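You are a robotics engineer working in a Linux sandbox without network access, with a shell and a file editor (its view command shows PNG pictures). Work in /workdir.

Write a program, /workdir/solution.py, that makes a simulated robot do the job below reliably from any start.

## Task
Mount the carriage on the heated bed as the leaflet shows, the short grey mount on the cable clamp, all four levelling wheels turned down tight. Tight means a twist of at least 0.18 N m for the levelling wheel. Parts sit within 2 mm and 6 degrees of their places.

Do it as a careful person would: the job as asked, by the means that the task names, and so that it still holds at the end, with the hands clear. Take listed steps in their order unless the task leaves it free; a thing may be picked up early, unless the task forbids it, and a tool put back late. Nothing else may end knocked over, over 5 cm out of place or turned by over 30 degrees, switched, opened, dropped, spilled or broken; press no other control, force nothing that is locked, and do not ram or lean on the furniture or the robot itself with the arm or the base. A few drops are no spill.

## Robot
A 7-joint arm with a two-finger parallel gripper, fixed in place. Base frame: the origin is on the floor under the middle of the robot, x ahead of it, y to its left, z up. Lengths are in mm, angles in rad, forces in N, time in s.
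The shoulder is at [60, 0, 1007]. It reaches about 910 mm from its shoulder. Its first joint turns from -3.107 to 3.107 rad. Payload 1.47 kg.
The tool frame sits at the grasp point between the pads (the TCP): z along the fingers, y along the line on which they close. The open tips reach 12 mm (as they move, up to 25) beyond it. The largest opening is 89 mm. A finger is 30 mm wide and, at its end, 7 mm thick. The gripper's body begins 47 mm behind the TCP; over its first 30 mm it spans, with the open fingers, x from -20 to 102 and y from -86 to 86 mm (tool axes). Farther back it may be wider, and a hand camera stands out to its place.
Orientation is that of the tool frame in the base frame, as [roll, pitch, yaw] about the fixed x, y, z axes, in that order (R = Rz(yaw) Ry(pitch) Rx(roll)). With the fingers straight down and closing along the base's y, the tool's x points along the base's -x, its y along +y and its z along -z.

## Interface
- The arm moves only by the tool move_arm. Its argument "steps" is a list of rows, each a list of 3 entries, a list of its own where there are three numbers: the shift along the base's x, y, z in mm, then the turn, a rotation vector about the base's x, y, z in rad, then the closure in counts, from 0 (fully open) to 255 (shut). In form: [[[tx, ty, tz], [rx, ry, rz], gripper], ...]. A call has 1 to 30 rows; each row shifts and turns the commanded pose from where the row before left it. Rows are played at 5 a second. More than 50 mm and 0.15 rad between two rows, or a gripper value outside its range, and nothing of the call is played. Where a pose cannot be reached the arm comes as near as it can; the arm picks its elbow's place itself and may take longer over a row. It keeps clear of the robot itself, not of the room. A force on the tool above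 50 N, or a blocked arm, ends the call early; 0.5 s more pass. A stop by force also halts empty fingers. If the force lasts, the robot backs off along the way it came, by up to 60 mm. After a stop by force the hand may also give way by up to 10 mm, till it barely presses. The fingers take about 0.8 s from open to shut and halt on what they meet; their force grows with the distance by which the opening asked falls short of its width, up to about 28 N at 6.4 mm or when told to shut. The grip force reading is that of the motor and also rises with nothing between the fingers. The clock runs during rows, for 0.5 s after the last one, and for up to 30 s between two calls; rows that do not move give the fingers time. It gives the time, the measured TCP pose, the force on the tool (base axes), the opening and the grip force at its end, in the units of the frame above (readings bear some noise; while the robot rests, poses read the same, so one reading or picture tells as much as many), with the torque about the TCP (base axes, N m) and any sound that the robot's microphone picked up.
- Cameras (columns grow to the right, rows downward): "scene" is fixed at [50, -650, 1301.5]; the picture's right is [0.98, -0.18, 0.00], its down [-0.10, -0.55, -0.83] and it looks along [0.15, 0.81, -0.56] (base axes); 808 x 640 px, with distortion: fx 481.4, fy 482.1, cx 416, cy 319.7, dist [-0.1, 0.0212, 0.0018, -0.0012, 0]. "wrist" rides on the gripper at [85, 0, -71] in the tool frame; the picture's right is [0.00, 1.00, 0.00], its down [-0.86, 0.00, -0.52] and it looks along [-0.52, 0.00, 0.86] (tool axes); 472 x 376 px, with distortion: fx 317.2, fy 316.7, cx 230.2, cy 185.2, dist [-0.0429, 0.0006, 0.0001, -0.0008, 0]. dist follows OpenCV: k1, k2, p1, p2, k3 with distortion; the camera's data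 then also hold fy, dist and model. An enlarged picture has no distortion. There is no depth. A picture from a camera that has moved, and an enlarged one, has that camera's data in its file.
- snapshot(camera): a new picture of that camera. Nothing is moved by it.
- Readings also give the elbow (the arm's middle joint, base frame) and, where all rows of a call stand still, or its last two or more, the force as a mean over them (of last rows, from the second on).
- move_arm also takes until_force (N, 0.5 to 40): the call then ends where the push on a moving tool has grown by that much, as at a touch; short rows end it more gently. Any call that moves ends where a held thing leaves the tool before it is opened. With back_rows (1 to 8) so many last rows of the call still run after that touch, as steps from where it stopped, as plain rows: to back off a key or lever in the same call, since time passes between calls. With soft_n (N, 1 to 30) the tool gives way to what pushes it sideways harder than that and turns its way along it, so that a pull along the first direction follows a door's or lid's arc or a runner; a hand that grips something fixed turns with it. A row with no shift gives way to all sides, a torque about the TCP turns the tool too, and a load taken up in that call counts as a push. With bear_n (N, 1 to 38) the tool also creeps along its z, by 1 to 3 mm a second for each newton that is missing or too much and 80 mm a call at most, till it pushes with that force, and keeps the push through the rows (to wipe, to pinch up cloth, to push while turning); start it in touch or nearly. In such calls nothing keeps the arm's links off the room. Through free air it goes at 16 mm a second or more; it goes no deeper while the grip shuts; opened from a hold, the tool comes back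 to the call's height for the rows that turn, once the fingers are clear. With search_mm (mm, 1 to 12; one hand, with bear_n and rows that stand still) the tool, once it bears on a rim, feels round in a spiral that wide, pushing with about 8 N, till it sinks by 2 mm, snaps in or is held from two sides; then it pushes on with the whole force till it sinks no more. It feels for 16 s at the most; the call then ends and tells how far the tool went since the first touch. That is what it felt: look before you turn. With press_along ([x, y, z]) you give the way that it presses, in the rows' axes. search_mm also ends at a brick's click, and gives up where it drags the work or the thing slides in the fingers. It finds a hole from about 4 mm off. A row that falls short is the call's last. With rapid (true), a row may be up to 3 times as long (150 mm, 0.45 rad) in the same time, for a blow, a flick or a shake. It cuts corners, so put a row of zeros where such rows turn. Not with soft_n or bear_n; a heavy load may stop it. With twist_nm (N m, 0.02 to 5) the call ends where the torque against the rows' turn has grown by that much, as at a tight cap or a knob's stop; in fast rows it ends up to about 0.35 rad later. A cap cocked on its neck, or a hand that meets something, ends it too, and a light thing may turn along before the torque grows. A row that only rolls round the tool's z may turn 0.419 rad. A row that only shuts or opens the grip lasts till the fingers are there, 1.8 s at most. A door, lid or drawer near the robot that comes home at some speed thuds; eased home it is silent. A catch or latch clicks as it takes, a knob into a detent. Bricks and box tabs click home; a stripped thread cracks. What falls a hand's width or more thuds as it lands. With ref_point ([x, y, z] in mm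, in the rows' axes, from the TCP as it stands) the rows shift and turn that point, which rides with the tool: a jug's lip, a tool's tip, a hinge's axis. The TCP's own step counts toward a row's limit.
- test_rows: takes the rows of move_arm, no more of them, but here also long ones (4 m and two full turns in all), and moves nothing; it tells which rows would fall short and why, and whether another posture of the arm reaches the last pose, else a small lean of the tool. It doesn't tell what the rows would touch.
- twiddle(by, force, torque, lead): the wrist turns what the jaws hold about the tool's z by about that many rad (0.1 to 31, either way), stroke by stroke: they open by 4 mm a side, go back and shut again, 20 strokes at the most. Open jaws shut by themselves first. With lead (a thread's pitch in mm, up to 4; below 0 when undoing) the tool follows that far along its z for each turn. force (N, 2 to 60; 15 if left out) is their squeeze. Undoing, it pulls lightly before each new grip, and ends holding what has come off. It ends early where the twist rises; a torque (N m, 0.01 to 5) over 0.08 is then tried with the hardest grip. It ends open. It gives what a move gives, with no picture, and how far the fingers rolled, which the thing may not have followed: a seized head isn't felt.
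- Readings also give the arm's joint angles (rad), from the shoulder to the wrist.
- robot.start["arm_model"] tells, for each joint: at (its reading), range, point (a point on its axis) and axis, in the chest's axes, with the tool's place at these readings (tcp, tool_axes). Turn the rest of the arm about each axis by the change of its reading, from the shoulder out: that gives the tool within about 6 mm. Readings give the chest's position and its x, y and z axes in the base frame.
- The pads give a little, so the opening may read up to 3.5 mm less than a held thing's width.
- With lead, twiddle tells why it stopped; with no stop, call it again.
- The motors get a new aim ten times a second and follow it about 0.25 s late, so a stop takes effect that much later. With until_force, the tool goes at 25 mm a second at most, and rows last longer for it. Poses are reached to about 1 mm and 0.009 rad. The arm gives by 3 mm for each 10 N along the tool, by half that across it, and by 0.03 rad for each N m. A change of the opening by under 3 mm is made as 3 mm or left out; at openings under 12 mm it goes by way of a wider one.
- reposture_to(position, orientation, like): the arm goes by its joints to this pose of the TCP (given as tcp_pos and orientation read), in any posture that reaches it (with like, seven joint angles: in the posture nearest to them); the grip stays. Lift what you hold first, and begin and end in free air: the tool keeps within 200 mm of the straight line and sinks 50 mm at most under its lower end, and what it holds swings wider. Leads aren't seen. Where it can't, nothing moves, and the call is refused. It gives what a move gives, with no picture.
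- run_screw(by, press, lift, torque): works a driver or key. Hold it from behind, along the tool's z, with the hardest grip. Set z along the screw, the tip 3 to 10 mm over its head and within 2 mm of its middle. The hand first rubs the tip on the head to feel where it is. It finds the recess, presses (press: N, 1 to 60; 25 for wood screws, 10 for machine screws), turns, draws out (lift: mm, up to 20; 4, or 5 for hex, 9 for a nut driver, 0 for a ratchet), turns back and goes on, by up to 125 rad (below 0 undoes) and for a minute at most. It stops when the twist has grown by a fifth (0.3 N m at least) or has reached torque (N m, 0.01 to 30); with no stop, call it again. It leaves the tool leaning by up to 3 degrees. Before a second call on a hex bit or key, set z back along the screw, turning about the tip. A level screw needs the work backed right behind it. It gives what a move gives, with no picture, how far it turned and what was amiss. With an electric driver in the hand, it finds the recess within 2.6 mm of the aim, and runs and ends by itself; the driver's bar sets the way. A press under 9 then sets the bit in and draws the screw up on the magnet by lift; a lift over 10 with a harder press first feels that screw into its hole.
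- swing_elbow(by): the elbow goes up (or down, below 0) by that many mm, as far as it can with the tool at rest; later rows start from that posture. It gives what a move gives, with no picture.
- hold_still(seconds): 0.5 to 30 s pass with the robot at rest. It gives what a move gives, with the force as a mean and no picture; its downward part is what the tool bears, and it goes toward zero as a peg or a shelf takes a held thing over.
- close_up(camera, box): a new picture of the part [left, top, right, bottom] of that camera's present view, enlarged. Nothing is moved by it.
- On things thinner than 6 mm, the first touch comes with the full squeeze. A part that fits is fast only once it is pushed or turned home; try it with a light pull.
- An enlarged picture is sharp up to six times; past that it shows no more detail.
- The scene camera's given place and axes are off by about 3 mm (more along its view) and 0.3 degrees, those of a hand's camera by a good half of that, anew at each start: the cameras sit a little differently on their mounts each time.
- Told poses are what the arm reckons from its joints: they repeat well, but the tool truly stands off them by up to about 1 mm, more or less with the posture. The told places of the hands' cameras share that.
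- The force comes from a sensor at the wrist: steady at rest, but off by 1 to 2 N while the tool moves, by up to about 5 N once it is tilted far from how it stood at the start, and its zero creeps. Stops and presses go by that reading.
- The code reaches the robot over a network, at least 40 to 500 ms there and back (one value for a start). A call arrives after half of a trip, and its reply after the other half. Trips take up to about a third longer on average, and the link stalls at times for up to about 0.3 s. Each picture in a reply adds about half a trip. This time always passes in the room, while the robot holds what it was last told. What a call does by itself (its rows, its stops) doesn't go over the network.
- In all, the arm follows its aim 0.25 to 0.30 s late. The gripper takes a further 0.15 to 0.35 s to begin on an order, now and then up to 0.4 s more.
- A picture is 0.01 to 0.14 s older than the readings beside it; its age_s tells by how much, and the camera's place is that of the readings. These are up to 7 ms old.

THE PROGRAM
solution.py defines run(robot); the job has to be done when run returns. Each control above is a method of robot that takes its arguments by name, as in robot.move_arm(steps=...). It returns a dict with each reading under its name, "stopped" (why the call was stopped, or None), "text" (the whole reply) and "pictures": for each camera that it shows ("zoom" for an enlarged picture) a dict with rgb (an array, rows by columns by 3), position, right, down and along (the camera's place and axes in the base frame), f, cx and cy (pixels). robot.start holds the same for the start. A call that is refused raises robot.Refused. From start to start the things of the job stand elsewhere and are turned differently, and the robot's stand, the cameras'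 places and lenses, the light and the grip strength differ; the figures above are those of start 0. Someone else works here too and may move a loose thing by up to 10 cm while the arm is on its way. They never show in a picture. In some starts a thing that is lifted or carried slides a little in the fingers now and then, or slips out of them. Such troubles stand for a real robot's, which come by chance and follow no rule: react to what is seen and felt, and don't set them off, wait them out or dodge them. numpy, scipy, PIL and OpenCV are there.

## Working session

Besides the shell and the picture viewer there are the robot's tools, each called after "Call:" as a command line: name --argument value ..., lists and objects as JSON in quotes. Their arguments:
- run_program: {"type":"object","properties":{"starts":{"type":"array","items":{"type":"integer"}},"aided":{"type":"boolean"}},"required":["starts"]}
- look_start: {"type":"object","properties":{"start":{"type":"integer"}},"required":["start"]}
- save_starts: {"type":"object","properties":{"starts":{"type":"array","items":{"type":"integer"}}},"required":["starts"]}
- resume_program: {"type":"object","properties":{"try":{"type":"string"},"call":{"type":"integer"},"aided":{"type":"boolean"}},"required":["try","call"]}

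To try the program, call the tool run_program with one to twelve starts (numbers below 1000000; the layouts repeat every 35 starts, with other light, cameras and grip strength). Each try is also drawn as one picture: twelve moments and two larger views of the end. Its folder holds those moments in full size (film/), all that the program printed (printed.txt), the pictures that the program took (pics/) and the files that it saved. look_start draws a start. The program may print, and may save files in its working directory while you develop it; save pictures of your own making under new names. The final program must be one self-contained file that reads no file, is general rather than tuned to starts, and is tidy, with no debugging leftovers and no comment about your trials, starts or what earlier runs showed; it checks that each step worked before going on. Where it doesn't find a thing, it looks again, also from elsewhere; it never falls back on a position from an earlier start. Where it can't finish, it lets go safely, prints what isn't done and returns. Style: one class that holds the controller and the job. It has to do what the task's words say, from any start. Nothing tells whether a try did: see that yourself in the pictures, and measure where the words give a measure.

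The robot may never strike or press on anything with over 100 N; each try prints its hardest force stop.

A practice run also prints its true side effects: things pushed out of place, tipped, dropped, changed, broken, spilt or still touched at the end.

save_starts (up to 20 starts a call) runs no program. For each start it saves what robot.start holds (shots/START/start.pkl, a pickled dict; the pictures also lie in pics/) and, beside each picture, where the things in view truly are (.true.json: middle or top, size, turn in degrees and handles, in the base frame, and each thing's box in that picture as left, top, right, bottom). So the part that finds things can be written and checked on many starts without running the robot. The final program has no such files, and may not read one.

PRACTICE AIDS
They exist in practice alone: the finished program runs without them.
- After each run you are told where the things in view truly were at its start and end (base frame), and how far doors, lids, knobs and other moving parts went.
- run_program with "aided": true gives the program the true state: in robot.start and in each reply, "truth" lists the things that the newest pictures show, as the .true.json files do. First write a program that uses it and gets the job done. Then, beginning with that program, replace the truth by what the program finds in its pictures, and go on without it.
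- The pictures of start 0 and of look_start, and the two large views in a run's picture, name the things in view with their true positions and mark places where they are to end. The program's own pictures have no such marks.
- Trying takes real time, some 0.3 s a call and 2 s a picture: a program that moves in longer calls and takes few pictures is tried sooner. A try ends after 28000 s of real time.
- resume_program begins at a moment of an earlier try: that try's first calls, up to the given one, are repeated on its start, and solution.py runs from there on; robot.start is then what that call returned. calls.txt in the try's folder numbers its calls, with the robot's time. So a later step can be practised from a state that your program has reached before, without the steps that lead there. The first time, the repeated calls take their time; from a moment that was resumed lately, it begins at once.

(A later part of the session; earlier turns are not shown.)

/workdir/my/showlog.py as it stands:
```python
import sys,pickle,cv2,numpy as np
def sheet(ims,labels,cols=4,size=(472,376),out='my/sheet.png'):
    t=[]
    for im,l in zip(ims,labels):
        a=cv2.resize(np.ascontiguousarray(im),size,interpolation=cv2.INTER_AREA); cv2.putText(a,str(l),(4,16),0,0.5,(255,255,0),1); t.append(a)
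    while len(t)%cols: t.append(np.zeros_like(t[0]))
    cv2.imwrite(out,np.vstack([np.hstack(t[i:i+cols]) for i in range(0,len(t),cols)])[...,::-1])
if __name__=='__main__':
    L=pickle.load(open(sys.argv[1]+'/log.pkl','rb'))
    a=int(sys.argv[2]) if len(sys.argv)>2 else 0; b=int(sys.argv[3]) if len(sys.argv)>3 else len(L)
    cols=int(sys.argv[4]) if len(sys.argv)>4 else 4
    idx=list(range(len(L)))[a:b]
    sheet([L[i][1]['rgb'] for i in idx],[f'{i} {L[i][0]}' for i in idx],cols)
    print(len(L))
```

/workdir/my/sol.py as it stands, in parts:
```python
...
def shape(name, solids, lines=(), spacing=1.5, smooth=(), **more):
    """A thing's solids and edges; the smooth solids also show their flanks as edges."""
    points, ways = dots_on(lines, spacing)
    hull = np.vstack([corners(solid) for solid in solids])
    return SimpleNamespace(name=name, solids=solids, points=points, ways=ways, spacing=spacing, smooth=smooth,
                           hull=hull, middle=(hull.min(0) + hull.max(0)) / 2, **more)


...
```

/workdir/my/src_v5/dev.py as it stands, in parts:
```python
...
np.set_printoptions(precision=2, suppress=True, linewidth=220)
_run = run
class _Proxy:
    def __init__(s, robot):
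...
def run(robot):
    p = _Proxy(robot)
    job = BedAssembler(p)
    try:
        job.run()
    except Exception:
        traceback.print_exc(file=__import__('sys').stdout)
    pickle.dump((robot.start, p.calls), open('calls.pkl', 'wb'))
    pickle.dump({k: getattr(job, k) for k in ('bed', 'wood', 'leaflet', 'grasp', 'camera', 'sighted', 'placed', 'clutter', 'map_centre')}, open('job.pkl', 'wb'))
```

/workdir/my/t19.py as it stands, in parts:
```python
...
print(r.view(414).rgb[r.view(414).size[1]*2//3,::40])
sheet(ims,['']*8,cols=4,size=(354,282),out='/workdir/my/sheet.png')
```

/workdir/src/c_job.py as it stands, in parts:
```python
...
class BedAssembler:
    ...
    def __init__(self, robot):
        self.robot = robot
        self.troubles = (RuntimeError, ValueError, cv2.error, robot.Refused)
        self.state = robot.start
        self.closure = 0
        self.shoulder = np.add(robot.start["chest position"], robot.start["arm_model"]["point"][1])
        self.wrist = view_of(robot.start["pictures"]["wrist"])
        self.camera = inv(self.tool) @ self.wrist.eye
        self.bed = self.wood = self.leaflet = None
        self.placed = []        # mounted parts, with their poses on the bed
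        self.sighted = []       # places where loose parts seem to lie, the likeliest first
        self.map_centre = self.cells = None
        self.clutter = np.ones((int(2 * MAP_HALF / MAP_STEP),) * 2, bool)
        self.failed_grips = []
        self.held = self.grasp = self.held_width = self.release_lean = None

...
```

View /workdir/runs/030_start30/film.png

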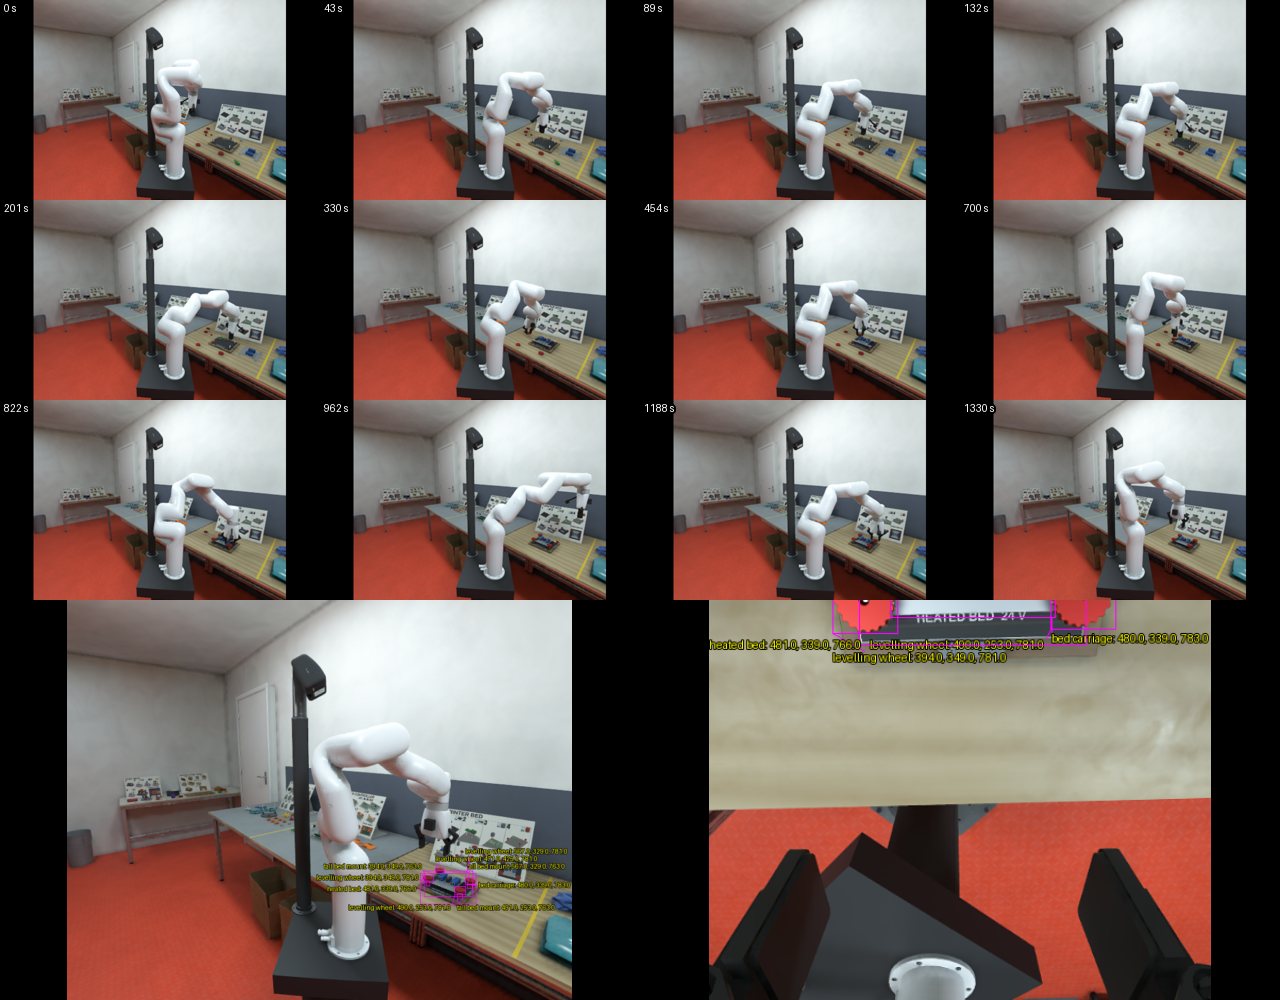

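```bash
cd /workdir/my; cat > chk.py <<'E'
import json,glob,numpy as np,cv2
from showlog import sheet
# start: bed x,y,yaw ; clamp x,y,yaw ; carriage x,y,yaw ; mounts+wheels xy
D={23:((517,374,-45),(520,447,-44),(517,375,135),[(603,364),(527,288),(431,385),(604,364),(431,384),(527,288),(507,461)]),
24:((411,339,-45),(414,413,-45),(411,339,-45),[(421,254),(324,349),(324,349),(497,330),(421,253),(401,426)]),
25:((580,150,-90),(634,199,-89),(580,150,90),[(525,217),(633,82),(526,82),(634,82),(526,82),(526,218),(634,218)]),
26:((480,-100,-90),(534,-50,-90),(481,-99,90),[(535,-168),(426,-168),(426,-32),(534,-32),(534,-168)]),
27:((481,-99,-90),(535,-50,-90),(481,-99,-90),[(534,-31),(426,-31),(427,-167),(535,-167)]),
28:((517,234,-45),(521,307,-45),(517,234,-45),[(527,147),(431,244),(603,224),(527,148),(507,320)]),
29:((447,304,-45),(450,377,-45),(447,305,-45),[(360,314),(457,217),(533,294),(457,218),(437,390)]),
30:((481,339,-45),(484,412,-45),(480,339,135),[(491,253),(567,329),(394,349),(490,253),(471,425)]),
31:((445,304,-45),(449,377,-45),(446,304,135),[(532,293),(456,217),(359,314),(436,390),(532,294),(455,217)]),
32:((481,269,-45),(483,342,-45),(480,268,135),[(394,279),(491,183),(567,259),(470,355)]),
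33:((516,375,-45),(519,448,-45),(516,375,-45),[(526,289),(602,365),(429,385),(430,385),(506,461)]),
34:((588,375,-45),(591,448,-45),(587,375,-45),[(673,365),(598,288),(501,385),(674,365),(501,384),(577,461)])}
S=np.array([[-68,54],[-68,-54],[68,-54],[68,54.]]); ims=[];ls=[]
for k,(b,c,ca,r) in D.items():
    a=np.radians(b[2]);R=np.array([[np.cos(a),-np.sin(a)],[np.sin(a),np.cos(a)]]);sc=S@R.T+b[:2]
    print(k,'clamp %.1f'%np.linalg.norm(R@[-49.5,54]+b[:2]-c[:2]),'carriage %.1f'%np.linalg.norm(np.subtract(b[:2],ca[:2])),'round max %.1f'%max(np.linalg.norm(sc-p,axis=1).min() for p in r))
    d=f'/workdir/runs/030_start{k}'; hits=[]
    for f in sorted(glob.glob(d+'/pics/*zoom*.json')):
        j=json.load(open(f)); im=cv2.imread(f[:-4]+'png'); v=np.r_[sc[0],768]-j['position']
        u=np.array([v@j['right'],v@j['down']])/(v@j['along'])*j['f']+[j['cx'],j['cy']]
        h,w=im.shape[:2]
        if abs(u[0]/w-.5)<.2 and abs(u[1]/h-.5)<.2 and j['f']/np.linalg.norm(v)*60>w*0.6:
            b_,g,r_=im.astype(int).transpose(2,0,1)
            if ((g>r_+25)&(g>b_+15)).mean()>.02: hits.append((f,im))
    ims.append(hits[-1][1][...,::-1] if False else None); ls.append(str(k))
    t={int(l.split()[0]):float(l.split()[1]) for l in open(d+'/calls.txt') if l[0].isdigit()}
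    early=[h for h in hits if t[int(h[0].split('/')[-1][:3])]<300]
    ims[-1]=early[-1][1][...,::-1]; ls[-1]=f'{k} '+early[-1][0].split('/')[-1][:3]
sheet(ims,ls,cols=4,size=(300,240),out='/workdir/my/sheet.png')
E
python3 chk.py
```

```text
23 clamp 0.3 carriage 1.0 round max 1.1
24 clamp 0.8 carriage 0.0 round max 1.3
25 clamp 0.5 carriage 0.0 round max 1.4
26 clamp 0.5 carriage 1.4 round max 1.0
27 clamp 0.5 carriage 0.0 round max 1.0
28 clamp 0.8 carriage 0.0 round max 0.7
29 clamp 0.3 carriage 1.0 round max 0.7
30 clamp 0.3 carriage 1.0 round max 0.9
31 clamp 0.8 carriage 1.0 round max 1.3
32 clamp 1.2 carriage 1.4 round max 1.1
33 clamp 0.3 carriage 0.0 round max 0.7
34 clamp 0.3 carriage 1.0 round max 1.3
```

View /workdir/my/sheet.png

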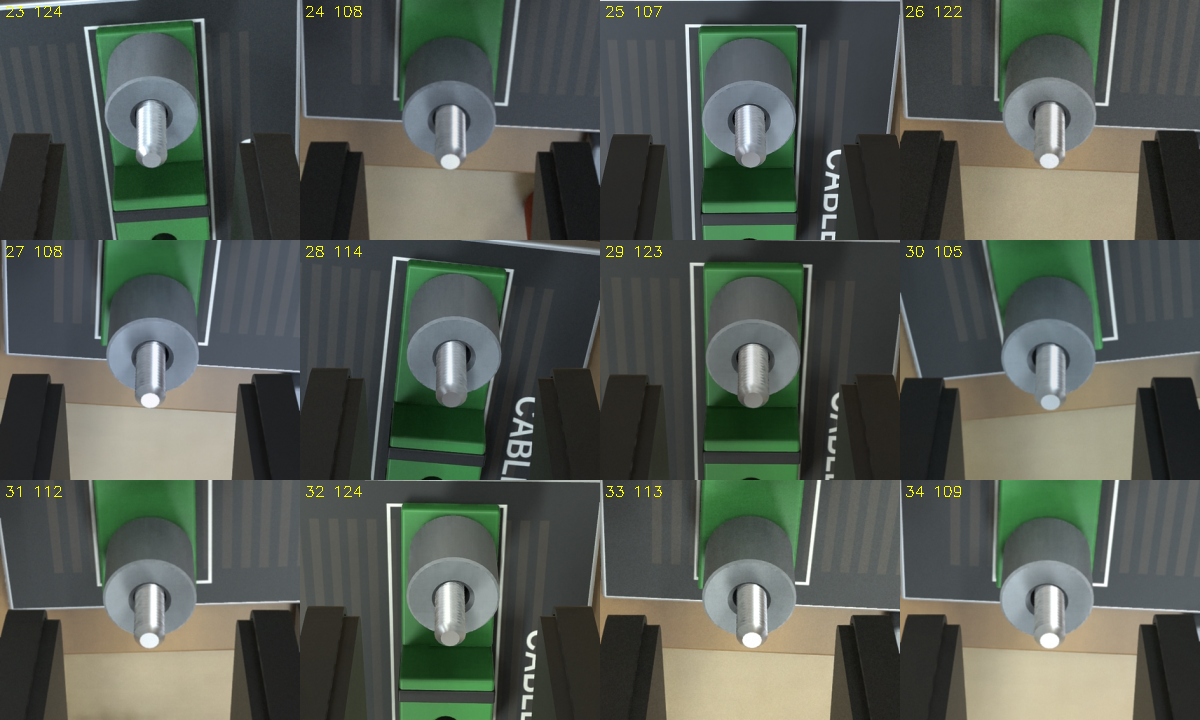

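```bash
cd /workdir; sh my/build.sh src/dev.py
```

```text
(no output)
```

Call:
run_program --starts '[25,30]'

```text
start 25: the program ran to its end; ended at 1079 s after 598 calls; force stops 0; side effects: none; picture: runs/031_start25/film.png
truly, at the start (base frame, mm): cable clamp middle [412.0, 55.0, 746.0], turned -142.0 degrees; short bed mount middle [603.0, 303.0, 747.0], turned 113.0 degrees; tall bed mount middle [749.0, 213.0, 749.0], turned -9.0 degrees; tall bed mount middle [440.0, 385.0, 749.0], turned 95.0 degrees; tall bed mount middle [710.0, 294.0, 749.0], turned -166.0 degrees; bed carriage middle [509.0, -66.0, 751.0], turned 177.0 degrees; levelling wheel middle [403.0, 333.0, 746.0], turned -36.0 degrees; levelling wheel middle [507.0, 310.0, 746.0], turned 135.0 degrees; levelling wheel middle [416.0, 132.0, 746.0], turned -131.0 degrees; levelling wheel middle [668.0, 438.0, 746.0], turned -162.0 degrees; heated bed middle [580.0, 150.0, 766.0], turned -90.0 degrees
truly, at the end (base frame, mm): cable clamp middle [634.0, 199.0, 760.0], turned -90.0 degrees; tall bed mount middle [526.0, 217.0, 763.0], turned -30.0 degrees; tall bed mount middle [634.0, 82.0, 763.0], turned 62.0 degrees; tall bed mount middle [527.0, 80.0, 763.0], turned 179.0 degrees; bed carriage middle [580.0, 150.0, 783.0], turned 90.0 degrees; levelling wheel middle [634.0, 81.0, 781.0], turned -49.0 degrees; levelling wheel middle [526.0, 81.0, 781.0], turned 130.0 degrees; levelling wheel middle [526.0, 217.0, 781.0], turned -130.0 degrees; levelling wheel middle [634.0, 217.0, 781.0], turned -116.0 degrees; heated bed middle [580.0, 149.0, 766.0], turned -90.0 degrees
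ured one']
 844.9 #474 not yet tight [0.06 0.05 0.07 0.08 0.13 0.08 0.11 0.23 0.25 0.27 0.12 0.22 0.25]
 851.2 #477 wheel [0.01 0.06 0.35] 0.0 0.84 [-0.32  0.3   0.51  2.23 -0.24  0.67 -2.28]
 875.1 #493 TIGHT [0.06 0.05 0.07 0.08 0.13 0.08 0.11 0.23 0.25 0.27 0.12 0.22 0.25 0.14 0.29 0.26 0.1  0.14 0.33 0.19 0.15 0.1  0.24 0.26 0.07 0.15 0.27]
 878.9 #496 track [ 0.65  0.21 -0.  ] -92.03 0.98
 878.9 #497 height levelling wheel [ 0.14 -0.13  0.3 ] [0.   0.   0.06] 0.92 1.0
 884.6 #501 measure levelling wheel [402.95 333.44 740.57] lean 0.0 q 0.81 share 1.0 score 0.63
 890.7 #504 again [0.38 0.43 0.13] 0.8 headroom 322.08 lean 0.0 38.0 cost 0.0 room 15.16 20.0
 896.0 #507 gripped 37.5 short -0.54
 896.0 #508 in hand [ 0.11  0.32 26.77] 0.87
 900.9 #510 grasp 37.5 moved 0.06 0.86
 900.9 #511 track [-0.66 -0.21 -0.  ] -92.06 0.98
 900.9 #511 screw [0.06 0.01 0.  ] 0.88
 903.4 #512 settled [ 0.27  0.1  11.15]
 905.5 #513 lowered [-0.31  0.12  5.25] [-0.7, 0.5, 0.4] True
 915.9 #516 thread 2.49 depth 3.45 [-1.1, 0.4, 3.1] [-0.02, -0.04, 0.02]
 921.6 #519 wheel [-0.36  0.05  4.6 ] 0.01 0.84 [-0.29  0.61  0.49  1.76 -0.36  0.87 -2.28]
 936.1 #524 wheel [ 0.18 -0.04  3.92] 0.0 0.83 [-0.29  0.61  0.5   1.76 -0.37  0.86 -2.27]
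 949.1 #529 wheel [0.01 0.1  3.61] 0.01 0.82 [-0.3   0.61  0.51  1.76 -0.37  0.87 -2.27]
 961.9 #534 wheel [ 0.13 -0.15  2.85] 0.01 0.84 [-0.3   0.61  0.51  1.76 -0.38  0.87 -2.27]
 974.1 #539 wheel [0.13 0.36 1.87] 0.01 0.83 [-0.3   0.61  0.52  1.76 -0.38  0.87 -2.27]
 987.0 #544 wheel [-0.17 -0.02  1.  ] 0.01 0.84 [-0.3   0.62  0.52  1.76 -0.38  0.86 -2.26]
1000.6 #549 wheel [ 0.03 -0.13  0.65] 0.0 0.84 [-0.3   0.61  0.52  1.76 -0.39  0.86 -2.26]
   # 551 move_arm ['stopped in row 10: the torque grew by the amount asked; the commanded pose is now the measured one']
1032.3 #570 not yet tight [0.07 0.09 0.2  0.19 0.2  0.29 0.14 0.05 0.24 0.27 0.23 0.15 0.15 0.31 0.22 0.08 0.18 0.41 0.25]
1038.0 #573 wheel [-0.35 -0.15  0.19] 0.01 0.83 [-0.3   0.61  0.51  1.76 -0.38  0.86 -2.24]
1044.9 #577 TIGHT [0.07 0.09 0.2  0.19 0.2  0.29 0.14 0.05 0.24 0.27 0.23 0.15 0.15 0.31 0.22 0.08 0.18 0.41 0.25 0.17 0.32 0.26]
1048.5 #580 track [0.45 0.07 0.  ] -92.15 0.98
1048.5 #581 height levelling wheel [-0.74 -0.68  1.8 ] [-0.   -0.    0.08] 0.83 1.0
The carriage is mounted and all four wheels are tight.
1056.2 #584 track [-0.01 -0.46 -0.01] -92.03 0.82
1056.2 #584 square 3.28 -2.08
1073.1 #595 track [-0.21 -0.65 -0.01] -89.91 0.8
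1073.1 #595 square 0.73 0.04

start 30: the program ran to its end; ended at 1165 s after 626 calls; force stops 0; side effects: none; picture: runs/031_start30/film.png
truly, at the start (base frame, mm): cable clamp middle [479.0, 102.0, 746.0], turned -93.0 degrees; short bed mount middle [654.0, 394.0, 747.0], turned 11.0 degrees; tall bed mount middle [576.0, 427.0, 749.0], turned -113.0 degrees; tall bed mount middle [418.0, 502.0, 749.0], turned 86.0 degrees; tall bed mount middle [363.0, 497.0, 749.0], turned -99.0 degrees; bed carriage middle [633.0, 206.0, 751.0], turned 43.0 degrees; levelling wheel middle [257.0, 316.0, 746.0], turned 110.0 degrees; levelling wheel middle [425.0, 654.0, 746.0], turned -57.0 degrees; levelling wheel middle [405.0, 197.0, 746.0], turned 41.0 degrees; levelling wheel middle [380.0, 568.0, 746.0], turned -71.0 degrees; heated bed middle [481.0, 339.0, 766.0], turned -45.0 degrees
truly, at the end (base frame, mm): cable clamp middle [485.0, 413.0, 760.0], turned -47.0 degrees; tall bed mount middle [568.0, 329.0, 763.0], turned -116.0 degrees; tall bed mount middle [493.0, 253.0, 763.0], turned 62.0 degrees; tall bed mount middle [396.0, 349.0, 763.0], turned -113.0 degrees; bed carriage middle [481.0, 339.0, 783.0], turned 135.0 degrees; levelling wheel middle [492.0, 253.0, 781.0], turned 102.0 degrees; levelling wheel middle [472.0, 425.0, 781.0], turned -17.0 degrees; levelling wheel middle [396.0, 349.0, 781.0], turned 69.0 degrees; levelling wheel middle [568.0, 329.0, 781.0], turned -101.0 degrees; heated bed middle [482.0, 339.0, 766.0], turned -45.0 degrees
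row 10: the torque grew by the amount asked; the commanded pose is now the measured one']
 926.0 #498 not yet tight [0.04 0.06 0.07 0.12 0.14 0.21 0.13 0.08 0.17 0.18 0.29 0.3  0.22 0.12]
 932.0 #501 wheel [-1.07 -0.04  0.38] 0.0 0.85 [ 0.06  0.37  0.49  2.12 -0.27  0.72 -2.31]
 949.0 #512 TIGHT [0.04 0.06 0.07 0.12 0.14 0.21 0.13 0.08 0.17 0.18 0.29 0.3  0.22 0.12 0.25 0.27 0.28 0.14 0.07 0.25 0.25 0.33 0.21]
 952.5 #515 track [0.21 0.23 0.  ] -46.91 0.99
 952.5 #516 height levelling wheel [-0.04 -0.03  0.82] [0.   0.   0.37] 0.9 1.0
 959.4 #520 measure levelling wheel [378.46 567.39 740.12] lean 0.0 q 0.82 share 1.0 score 0.66
 965.6 #523 again [0.52 0.42 0.15] 0.78 headroom 51.96 lean 0.0 38.0 cost 0.0 room 20.0 20.0
 971.9 #527 gripped 38.1 short 0.1
 971.9 #528 in hand [ 0.4   0.13 27.48] 0.87
 976.8 #530 grasp 38.1 moved 0.03 0.86
 976.8 #531 track [ 0.53 -0.76  0.  ] -47.03 0.99
 976.8 #531 screw [0.35 0.11 0.  ] 0.83
 988.4 #539 settled [ 0.29 -0.22 10.62]
 990.6 #540 lowered [ 0.01 -0.09  5.12] [0.3, -0.2, 1.2] True
1001.1 #543 thread 2.44 depth 3.88 [0.0, -1.0, 3.6] [0.05, 0.06, -0.02]
1007.2 #546 wheel [-0.16  0.12  4.75] 0.0 0.87 [ 0.12  0.7   0.56  1.63 -0.45  0.94 -2.19]
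1019.8 #551 wheel [-0.03  0.53  4.24] 0.0 0.87 [ 0.12  0.71  0.57  1.63 -0.44  0.94 -2.2 ]
1032.8 #556 wheel [ 0.08 -0.24  3.52] 0.0 0.86 [ 0.12  0.71  0.56  1.63 -0.45  0.94 -2.19]
1046.3 #562 wheel [0.1  0.34 3.02] 0.0 0.88 [ 0.12  0.7   0.57  1.64 -0.46  0.93 -2.18]
1060.8 #568 wheel [-0.1   0.39  2.23] 0.0 0.84 [ 0.13  0.7   0.55  1.63 -0.44  0.93 -2.19]
1072.9 #573 wheel [-0.05  0.31  1.79] 0.0 0.86 [ 0.13  0.7   0.56  1.64 -0.44  0.93 -2.19]
1086.8 #579 wheel [-0.12  0.17  1.2 ] 0.0 0.85 [ 0.13  0.71  0.56  1.63 -0.45  0.93 -2.18]
   # 581 move_arm ['stopped in row 11: the torque grew by the amount asked; the commanded pose is now the measured one']
1108.9 #592 not yet tight [0.07 0.25 0.3  0.29 0.25 0.15 0.18 0.36 0.25 0.19 0.15]
1114.7 #595 wheel [ 0.09 -1.8   0.64] 0.0 0.87 [ 0.11  0.72  0.58  1.62 -0.47  0.94 -2.15]
1131.6 #606 TIGHT [0.07 0.25 0.3  0.29 0.25 0.15 0.18 0.36 0.25 0.19 0.15 0.19 0.16 0.27 0.33 0.22 0.09 0.25]
1134.9 #609 track [ 0.04  0.2  -0.  ] -47.05 0.96
1134.9 #610 height levelling wheel [-0.42  0.35  1.31] [ 0.    0.   -0.03] 0.83 1.0
The carriage is mounted and all four wheels are tight.
1142.3 #613 track [ 0.47 -0.64 -0.  ] -47.16 0.74
1142.3 #613 square 4.02 -2.28
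1158.5 #623 track [ 0.42  0.22 -0.  ] -44.71 0.73
1158.5 #623 square 0.72 0.17
```

```bash
cd /workdir; cp my/final_v1.py solution.py; for s in 25 30; do echo == $s; grep -B9 -A9 "Trying" runs/031_start$s/printed.txt | cut -c1-190; done
```

```text
== 25
== 30
 237.7 #154 settled [-0.3  -0.44 31.94]
 242.1 #155 lowered [ 0.12  0.25 -0.16] [-1.4, -1.0, 4.0] False
 245.8 #158 track [-0.23 -0.17 -0.  ] -44.62 0.98
 245.8 #159 height tall mount [1.24 0.53 1.18] [ 0.  0. -0.] 0.88 0.81
 253.9 #164 measure carriage [632.88 206.53 739.83] lean 0.0 q 0.81 share 0.83 score 0.77
 257.2 #166 again [-0.39 -0.02 -0.06] 0.79 headroom 163.67 lean 0.0 82.0 cost 0.0 room 20.0 20.0
 263.3 #169 gripped 81.9 short 0.13
 263.3 #170 in hand [ 0.25  0.02 22.06] 0.69
   # 171 move_arm ['stopped in row 15: the held thing left the tool; the commanded pose is now the measured one']
Trying again: the carriage slipped out of the fingers
 272.9 #175 track [ 2.09  2.26 -0.  ] -44.66 0.63
 272.9 #176 height carriage [ 0.24 -0.3   0.47] [ 0.  0. -0.] 0.33 0.52
 280.2 #181 measure carriage [493.94 336.36 772.04] lean 0.19 q 0.67 share 0.82 score 0.74
 295.4 #184 measure carriage [494.18 337.79 769.37] lean 0.18 q 0.53 share 0.88 score 0.71
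 307.6 #186 again [ 0.05 -0.25 -0.25] 0.79 headroom 140.28 lean 0.0 82.0 cost 0.0 room 5.51 5.51
 314.4 #189 gripped 81.9 short 0.16
 314.4 #190 in hand [-0.37  0.18 22.43] 0.75
 314.4 #190 free place [671.22 205.8  762.86] 30.0
 335.7 #199 measure carriage [670.45 206.2  739.99] lean 0.0 q 0.84 share 0.78 score 0.82
```

```bash
cd /workdir; for s in 30 25; do echo == $s; awk '$4=="snapshot"||$4=="reposture_to"{printf "%s:%s%s ",$1,$2,($4=="reposture_to"?"R":"")}' runs/030_start$s/calls.txt; echo; done
```

```text
== 30
2:4.7R 4:6.2 7:9.9 9:12.8 11:16.1 13:19.1 15:25.7 17:29.9 19:34.6 46:73.1 67:107.2 88:141.3 109:189.8 129:221.1 158:271.2 184:310.9 199:341.2 291:523.9 380:707.4R 383:711.2 484:906.6 503:934.7 505:937.5 507:940.8 509:943.4 511:949.7 513:953.7 515:957.9 517:962.1 519:965.9 521:971.9 523:979.6 526:988.3 529:996.5 544:1034.4 560:1074.2R 563:1078.4 579:1118.3R 582:1123.0 
== 25
2:4.7R 4:6.1 7:9.2 9:11.9 11:15.0 13:17.6 15:24.4 17:27.7 19:33.4 21:38.1 49:79.8 70:114.9 91:149.8 106:181.9R 109:186.2 131:234.0 152:270.0 174:304.5 200:342.4 215:369.8 302:540.9 316:561.7 414:746.4 499:913.2 
```

```bash
cd /workdir/my; cat > pp.py <<'E'
import sys,glob,cv2
from showlog import sheet
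ims=[];ls=[]
for a in sys.argv[1:]:
    name,rg=a.split(':'); lo,hi=map(int,rg.split('-'))
    for f in sorted(glob.glob(f'/workdir/runs/{name}/pics/*.png')):
        n=int(f.split('/')[-1].split('_')[0])
        if lo<=n<=hi: ims.append(cv2.imread(f)[...,::-1]); ls.append(f'{name[-2:]} {n}')
sheet(ims,ls,cols=6,size=(236,188),out='/workdir/my/sheet.png'); print(len(ims))
E
python3 pp.py 030_start30:485-504 030_start30:526-590 030_start25:303-320; sed -n '484,503p;529,583p' ../runs/030_start30/calls.txt | awk '{printf "%s:%s:%s ",$1,$2,substr($4,1,4)}'
```

```text
28
484:906.6:snap 485:907.3:clos 486:910.7:move 487:912.3:move 488:912.6:clos 489:913.9:move 490:915.5:move 491:917.3:move 492:917.6:clos 493:922.2:move 494:922.9:move 495:924.5:move 496:926.3:move 497:927.7:move 498:929.3:move 499:929.5:clos 500:930.0:clos 501:932.0:move 502:934.4:move 503:934.7:snap 529:996.5:snap 530:997.2:clos 531:1007.3:move 532:1010.4:move 533:1010.6:clos 534:1011.8:move 535:1013.8:move 536:1015.9:move 537:1016.2:clos 538:1022.7:move 539:1025.7:move 540:1027.8:move 541:1029.8:move 542:1031.8:move 543:1034.1:move 544:1034.4:snap 545:1035.0:clos 546:1038.2:move 547:1041.0:move 548:1041.3:clos 549:1042.6:move 550:1044.2:move 551:1046.2:move 552:1046.5:clos 553:1056.4:move 554:1058.3:move 555:1061.7:move 556:1063.6:move 557:1065.6:move 558:1067.7:move 559:1071.6:move 560:1074.2:repo 561:1075.4:move 562:1078.1:move 563:1078.4:snap 564:1079.0:clos 565:1082.3:move 566:1084.7:move 567:1084.9:clos 568:1086.1:move 569:1089.0:move 570:1091.0:move 571:1091.4:clos 572:1100.3:move 573:1101.9:move 574:1105.2:move 575:1107.0:move 576:1109.0:move 577:1111.0:move 578:1114.7:move 579:1118.3:repo 580:1119.6:move 581:1122.7:move 582:1123.0:snap 583:1123.6:clos 
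```

View /workdir/my/sheet.png

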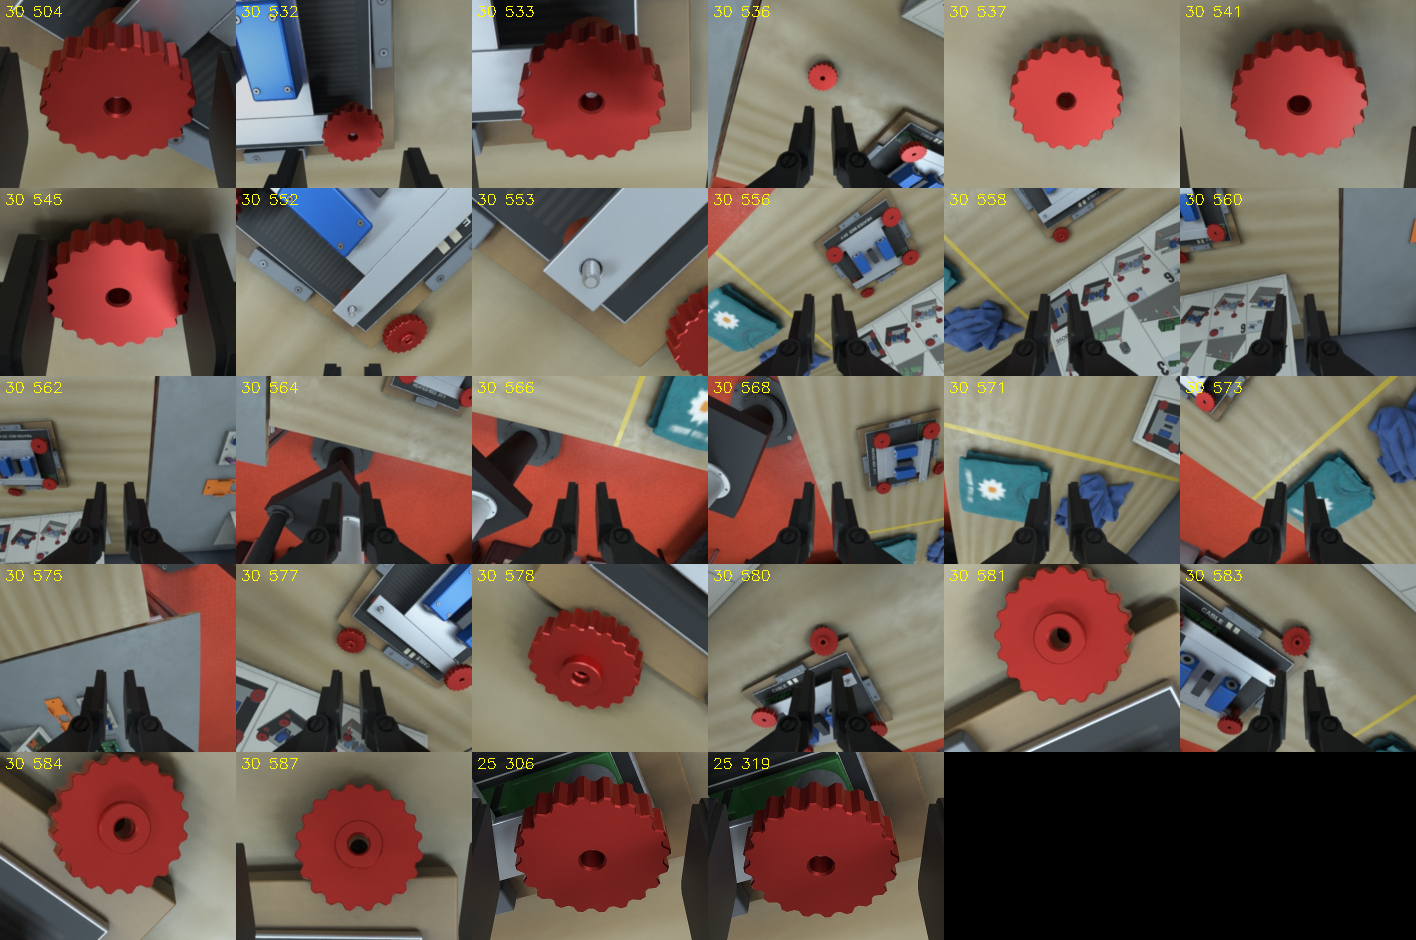

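```bash
cd /workdir/my; ls ../runs/030_start25/pics | grep wrist.png | tr '\n' ' '; python3 pp.py 030_start30:588-655 030_start25:322-350
```

```text
000_wrist.png 005_wrist.png 008_wrist.png 011_wrist.png 013_wrist.png 016_wrist.png 019_wrist.png 021_wrist.png 024_wrist.png 026_wrist.png 060_wrist.png 086_wrist.png 111_wrist.png 133_wrist.png 157_wrist.png 181_wrist.png 205_wrist.png 233_wrist.png 250_wrist.png 344_wrist.png 358_wrist.png 462_wrist.png 551_wrist.png 20
```

View /workdir/my/sheet.png

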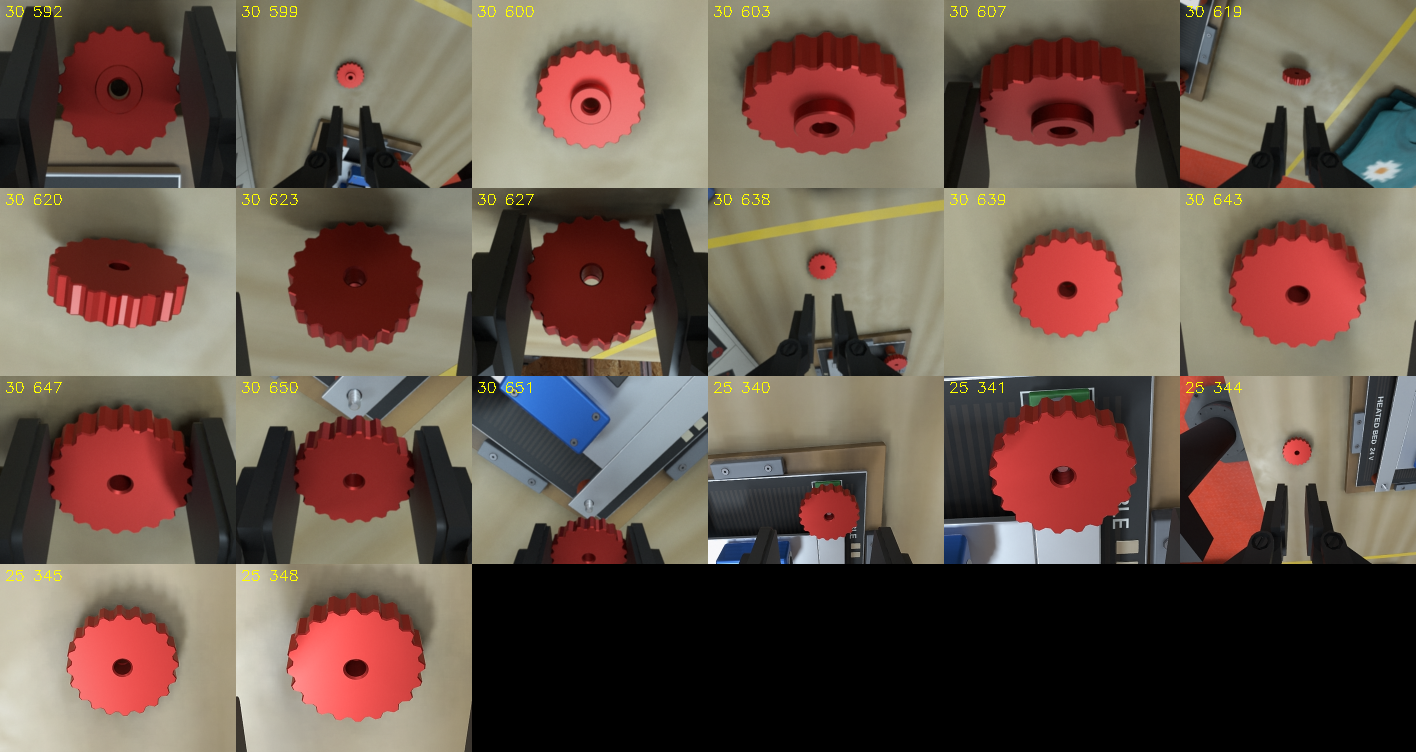

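```bash
cd /workdir; python3 - <<'E'
s=open('src/dev.py').read()
s=s.replace("_run = run\n","""_LOG = []
_print = print
def print(*w, **k):
    line = ' '.join(str(x) for x in w); _LOG.append(line)
    if line.startswith(('Trying', 'Stopped', 'The carr', 'While', 'REFUSED')) or 'crack' in line or 'thud' in line: _print(line[:150])
""")
s=s.replace("    pickle.dump((robot.start, p.calls)","    open('log.txt', 'w').write('\\n'.join(_LOG))\n    pickle.dump((robot.start, p.calls)")
open('src/dev.py','w').write(s)
E
sh my/build.sh src/dev.py
```

```text
(no output)
```

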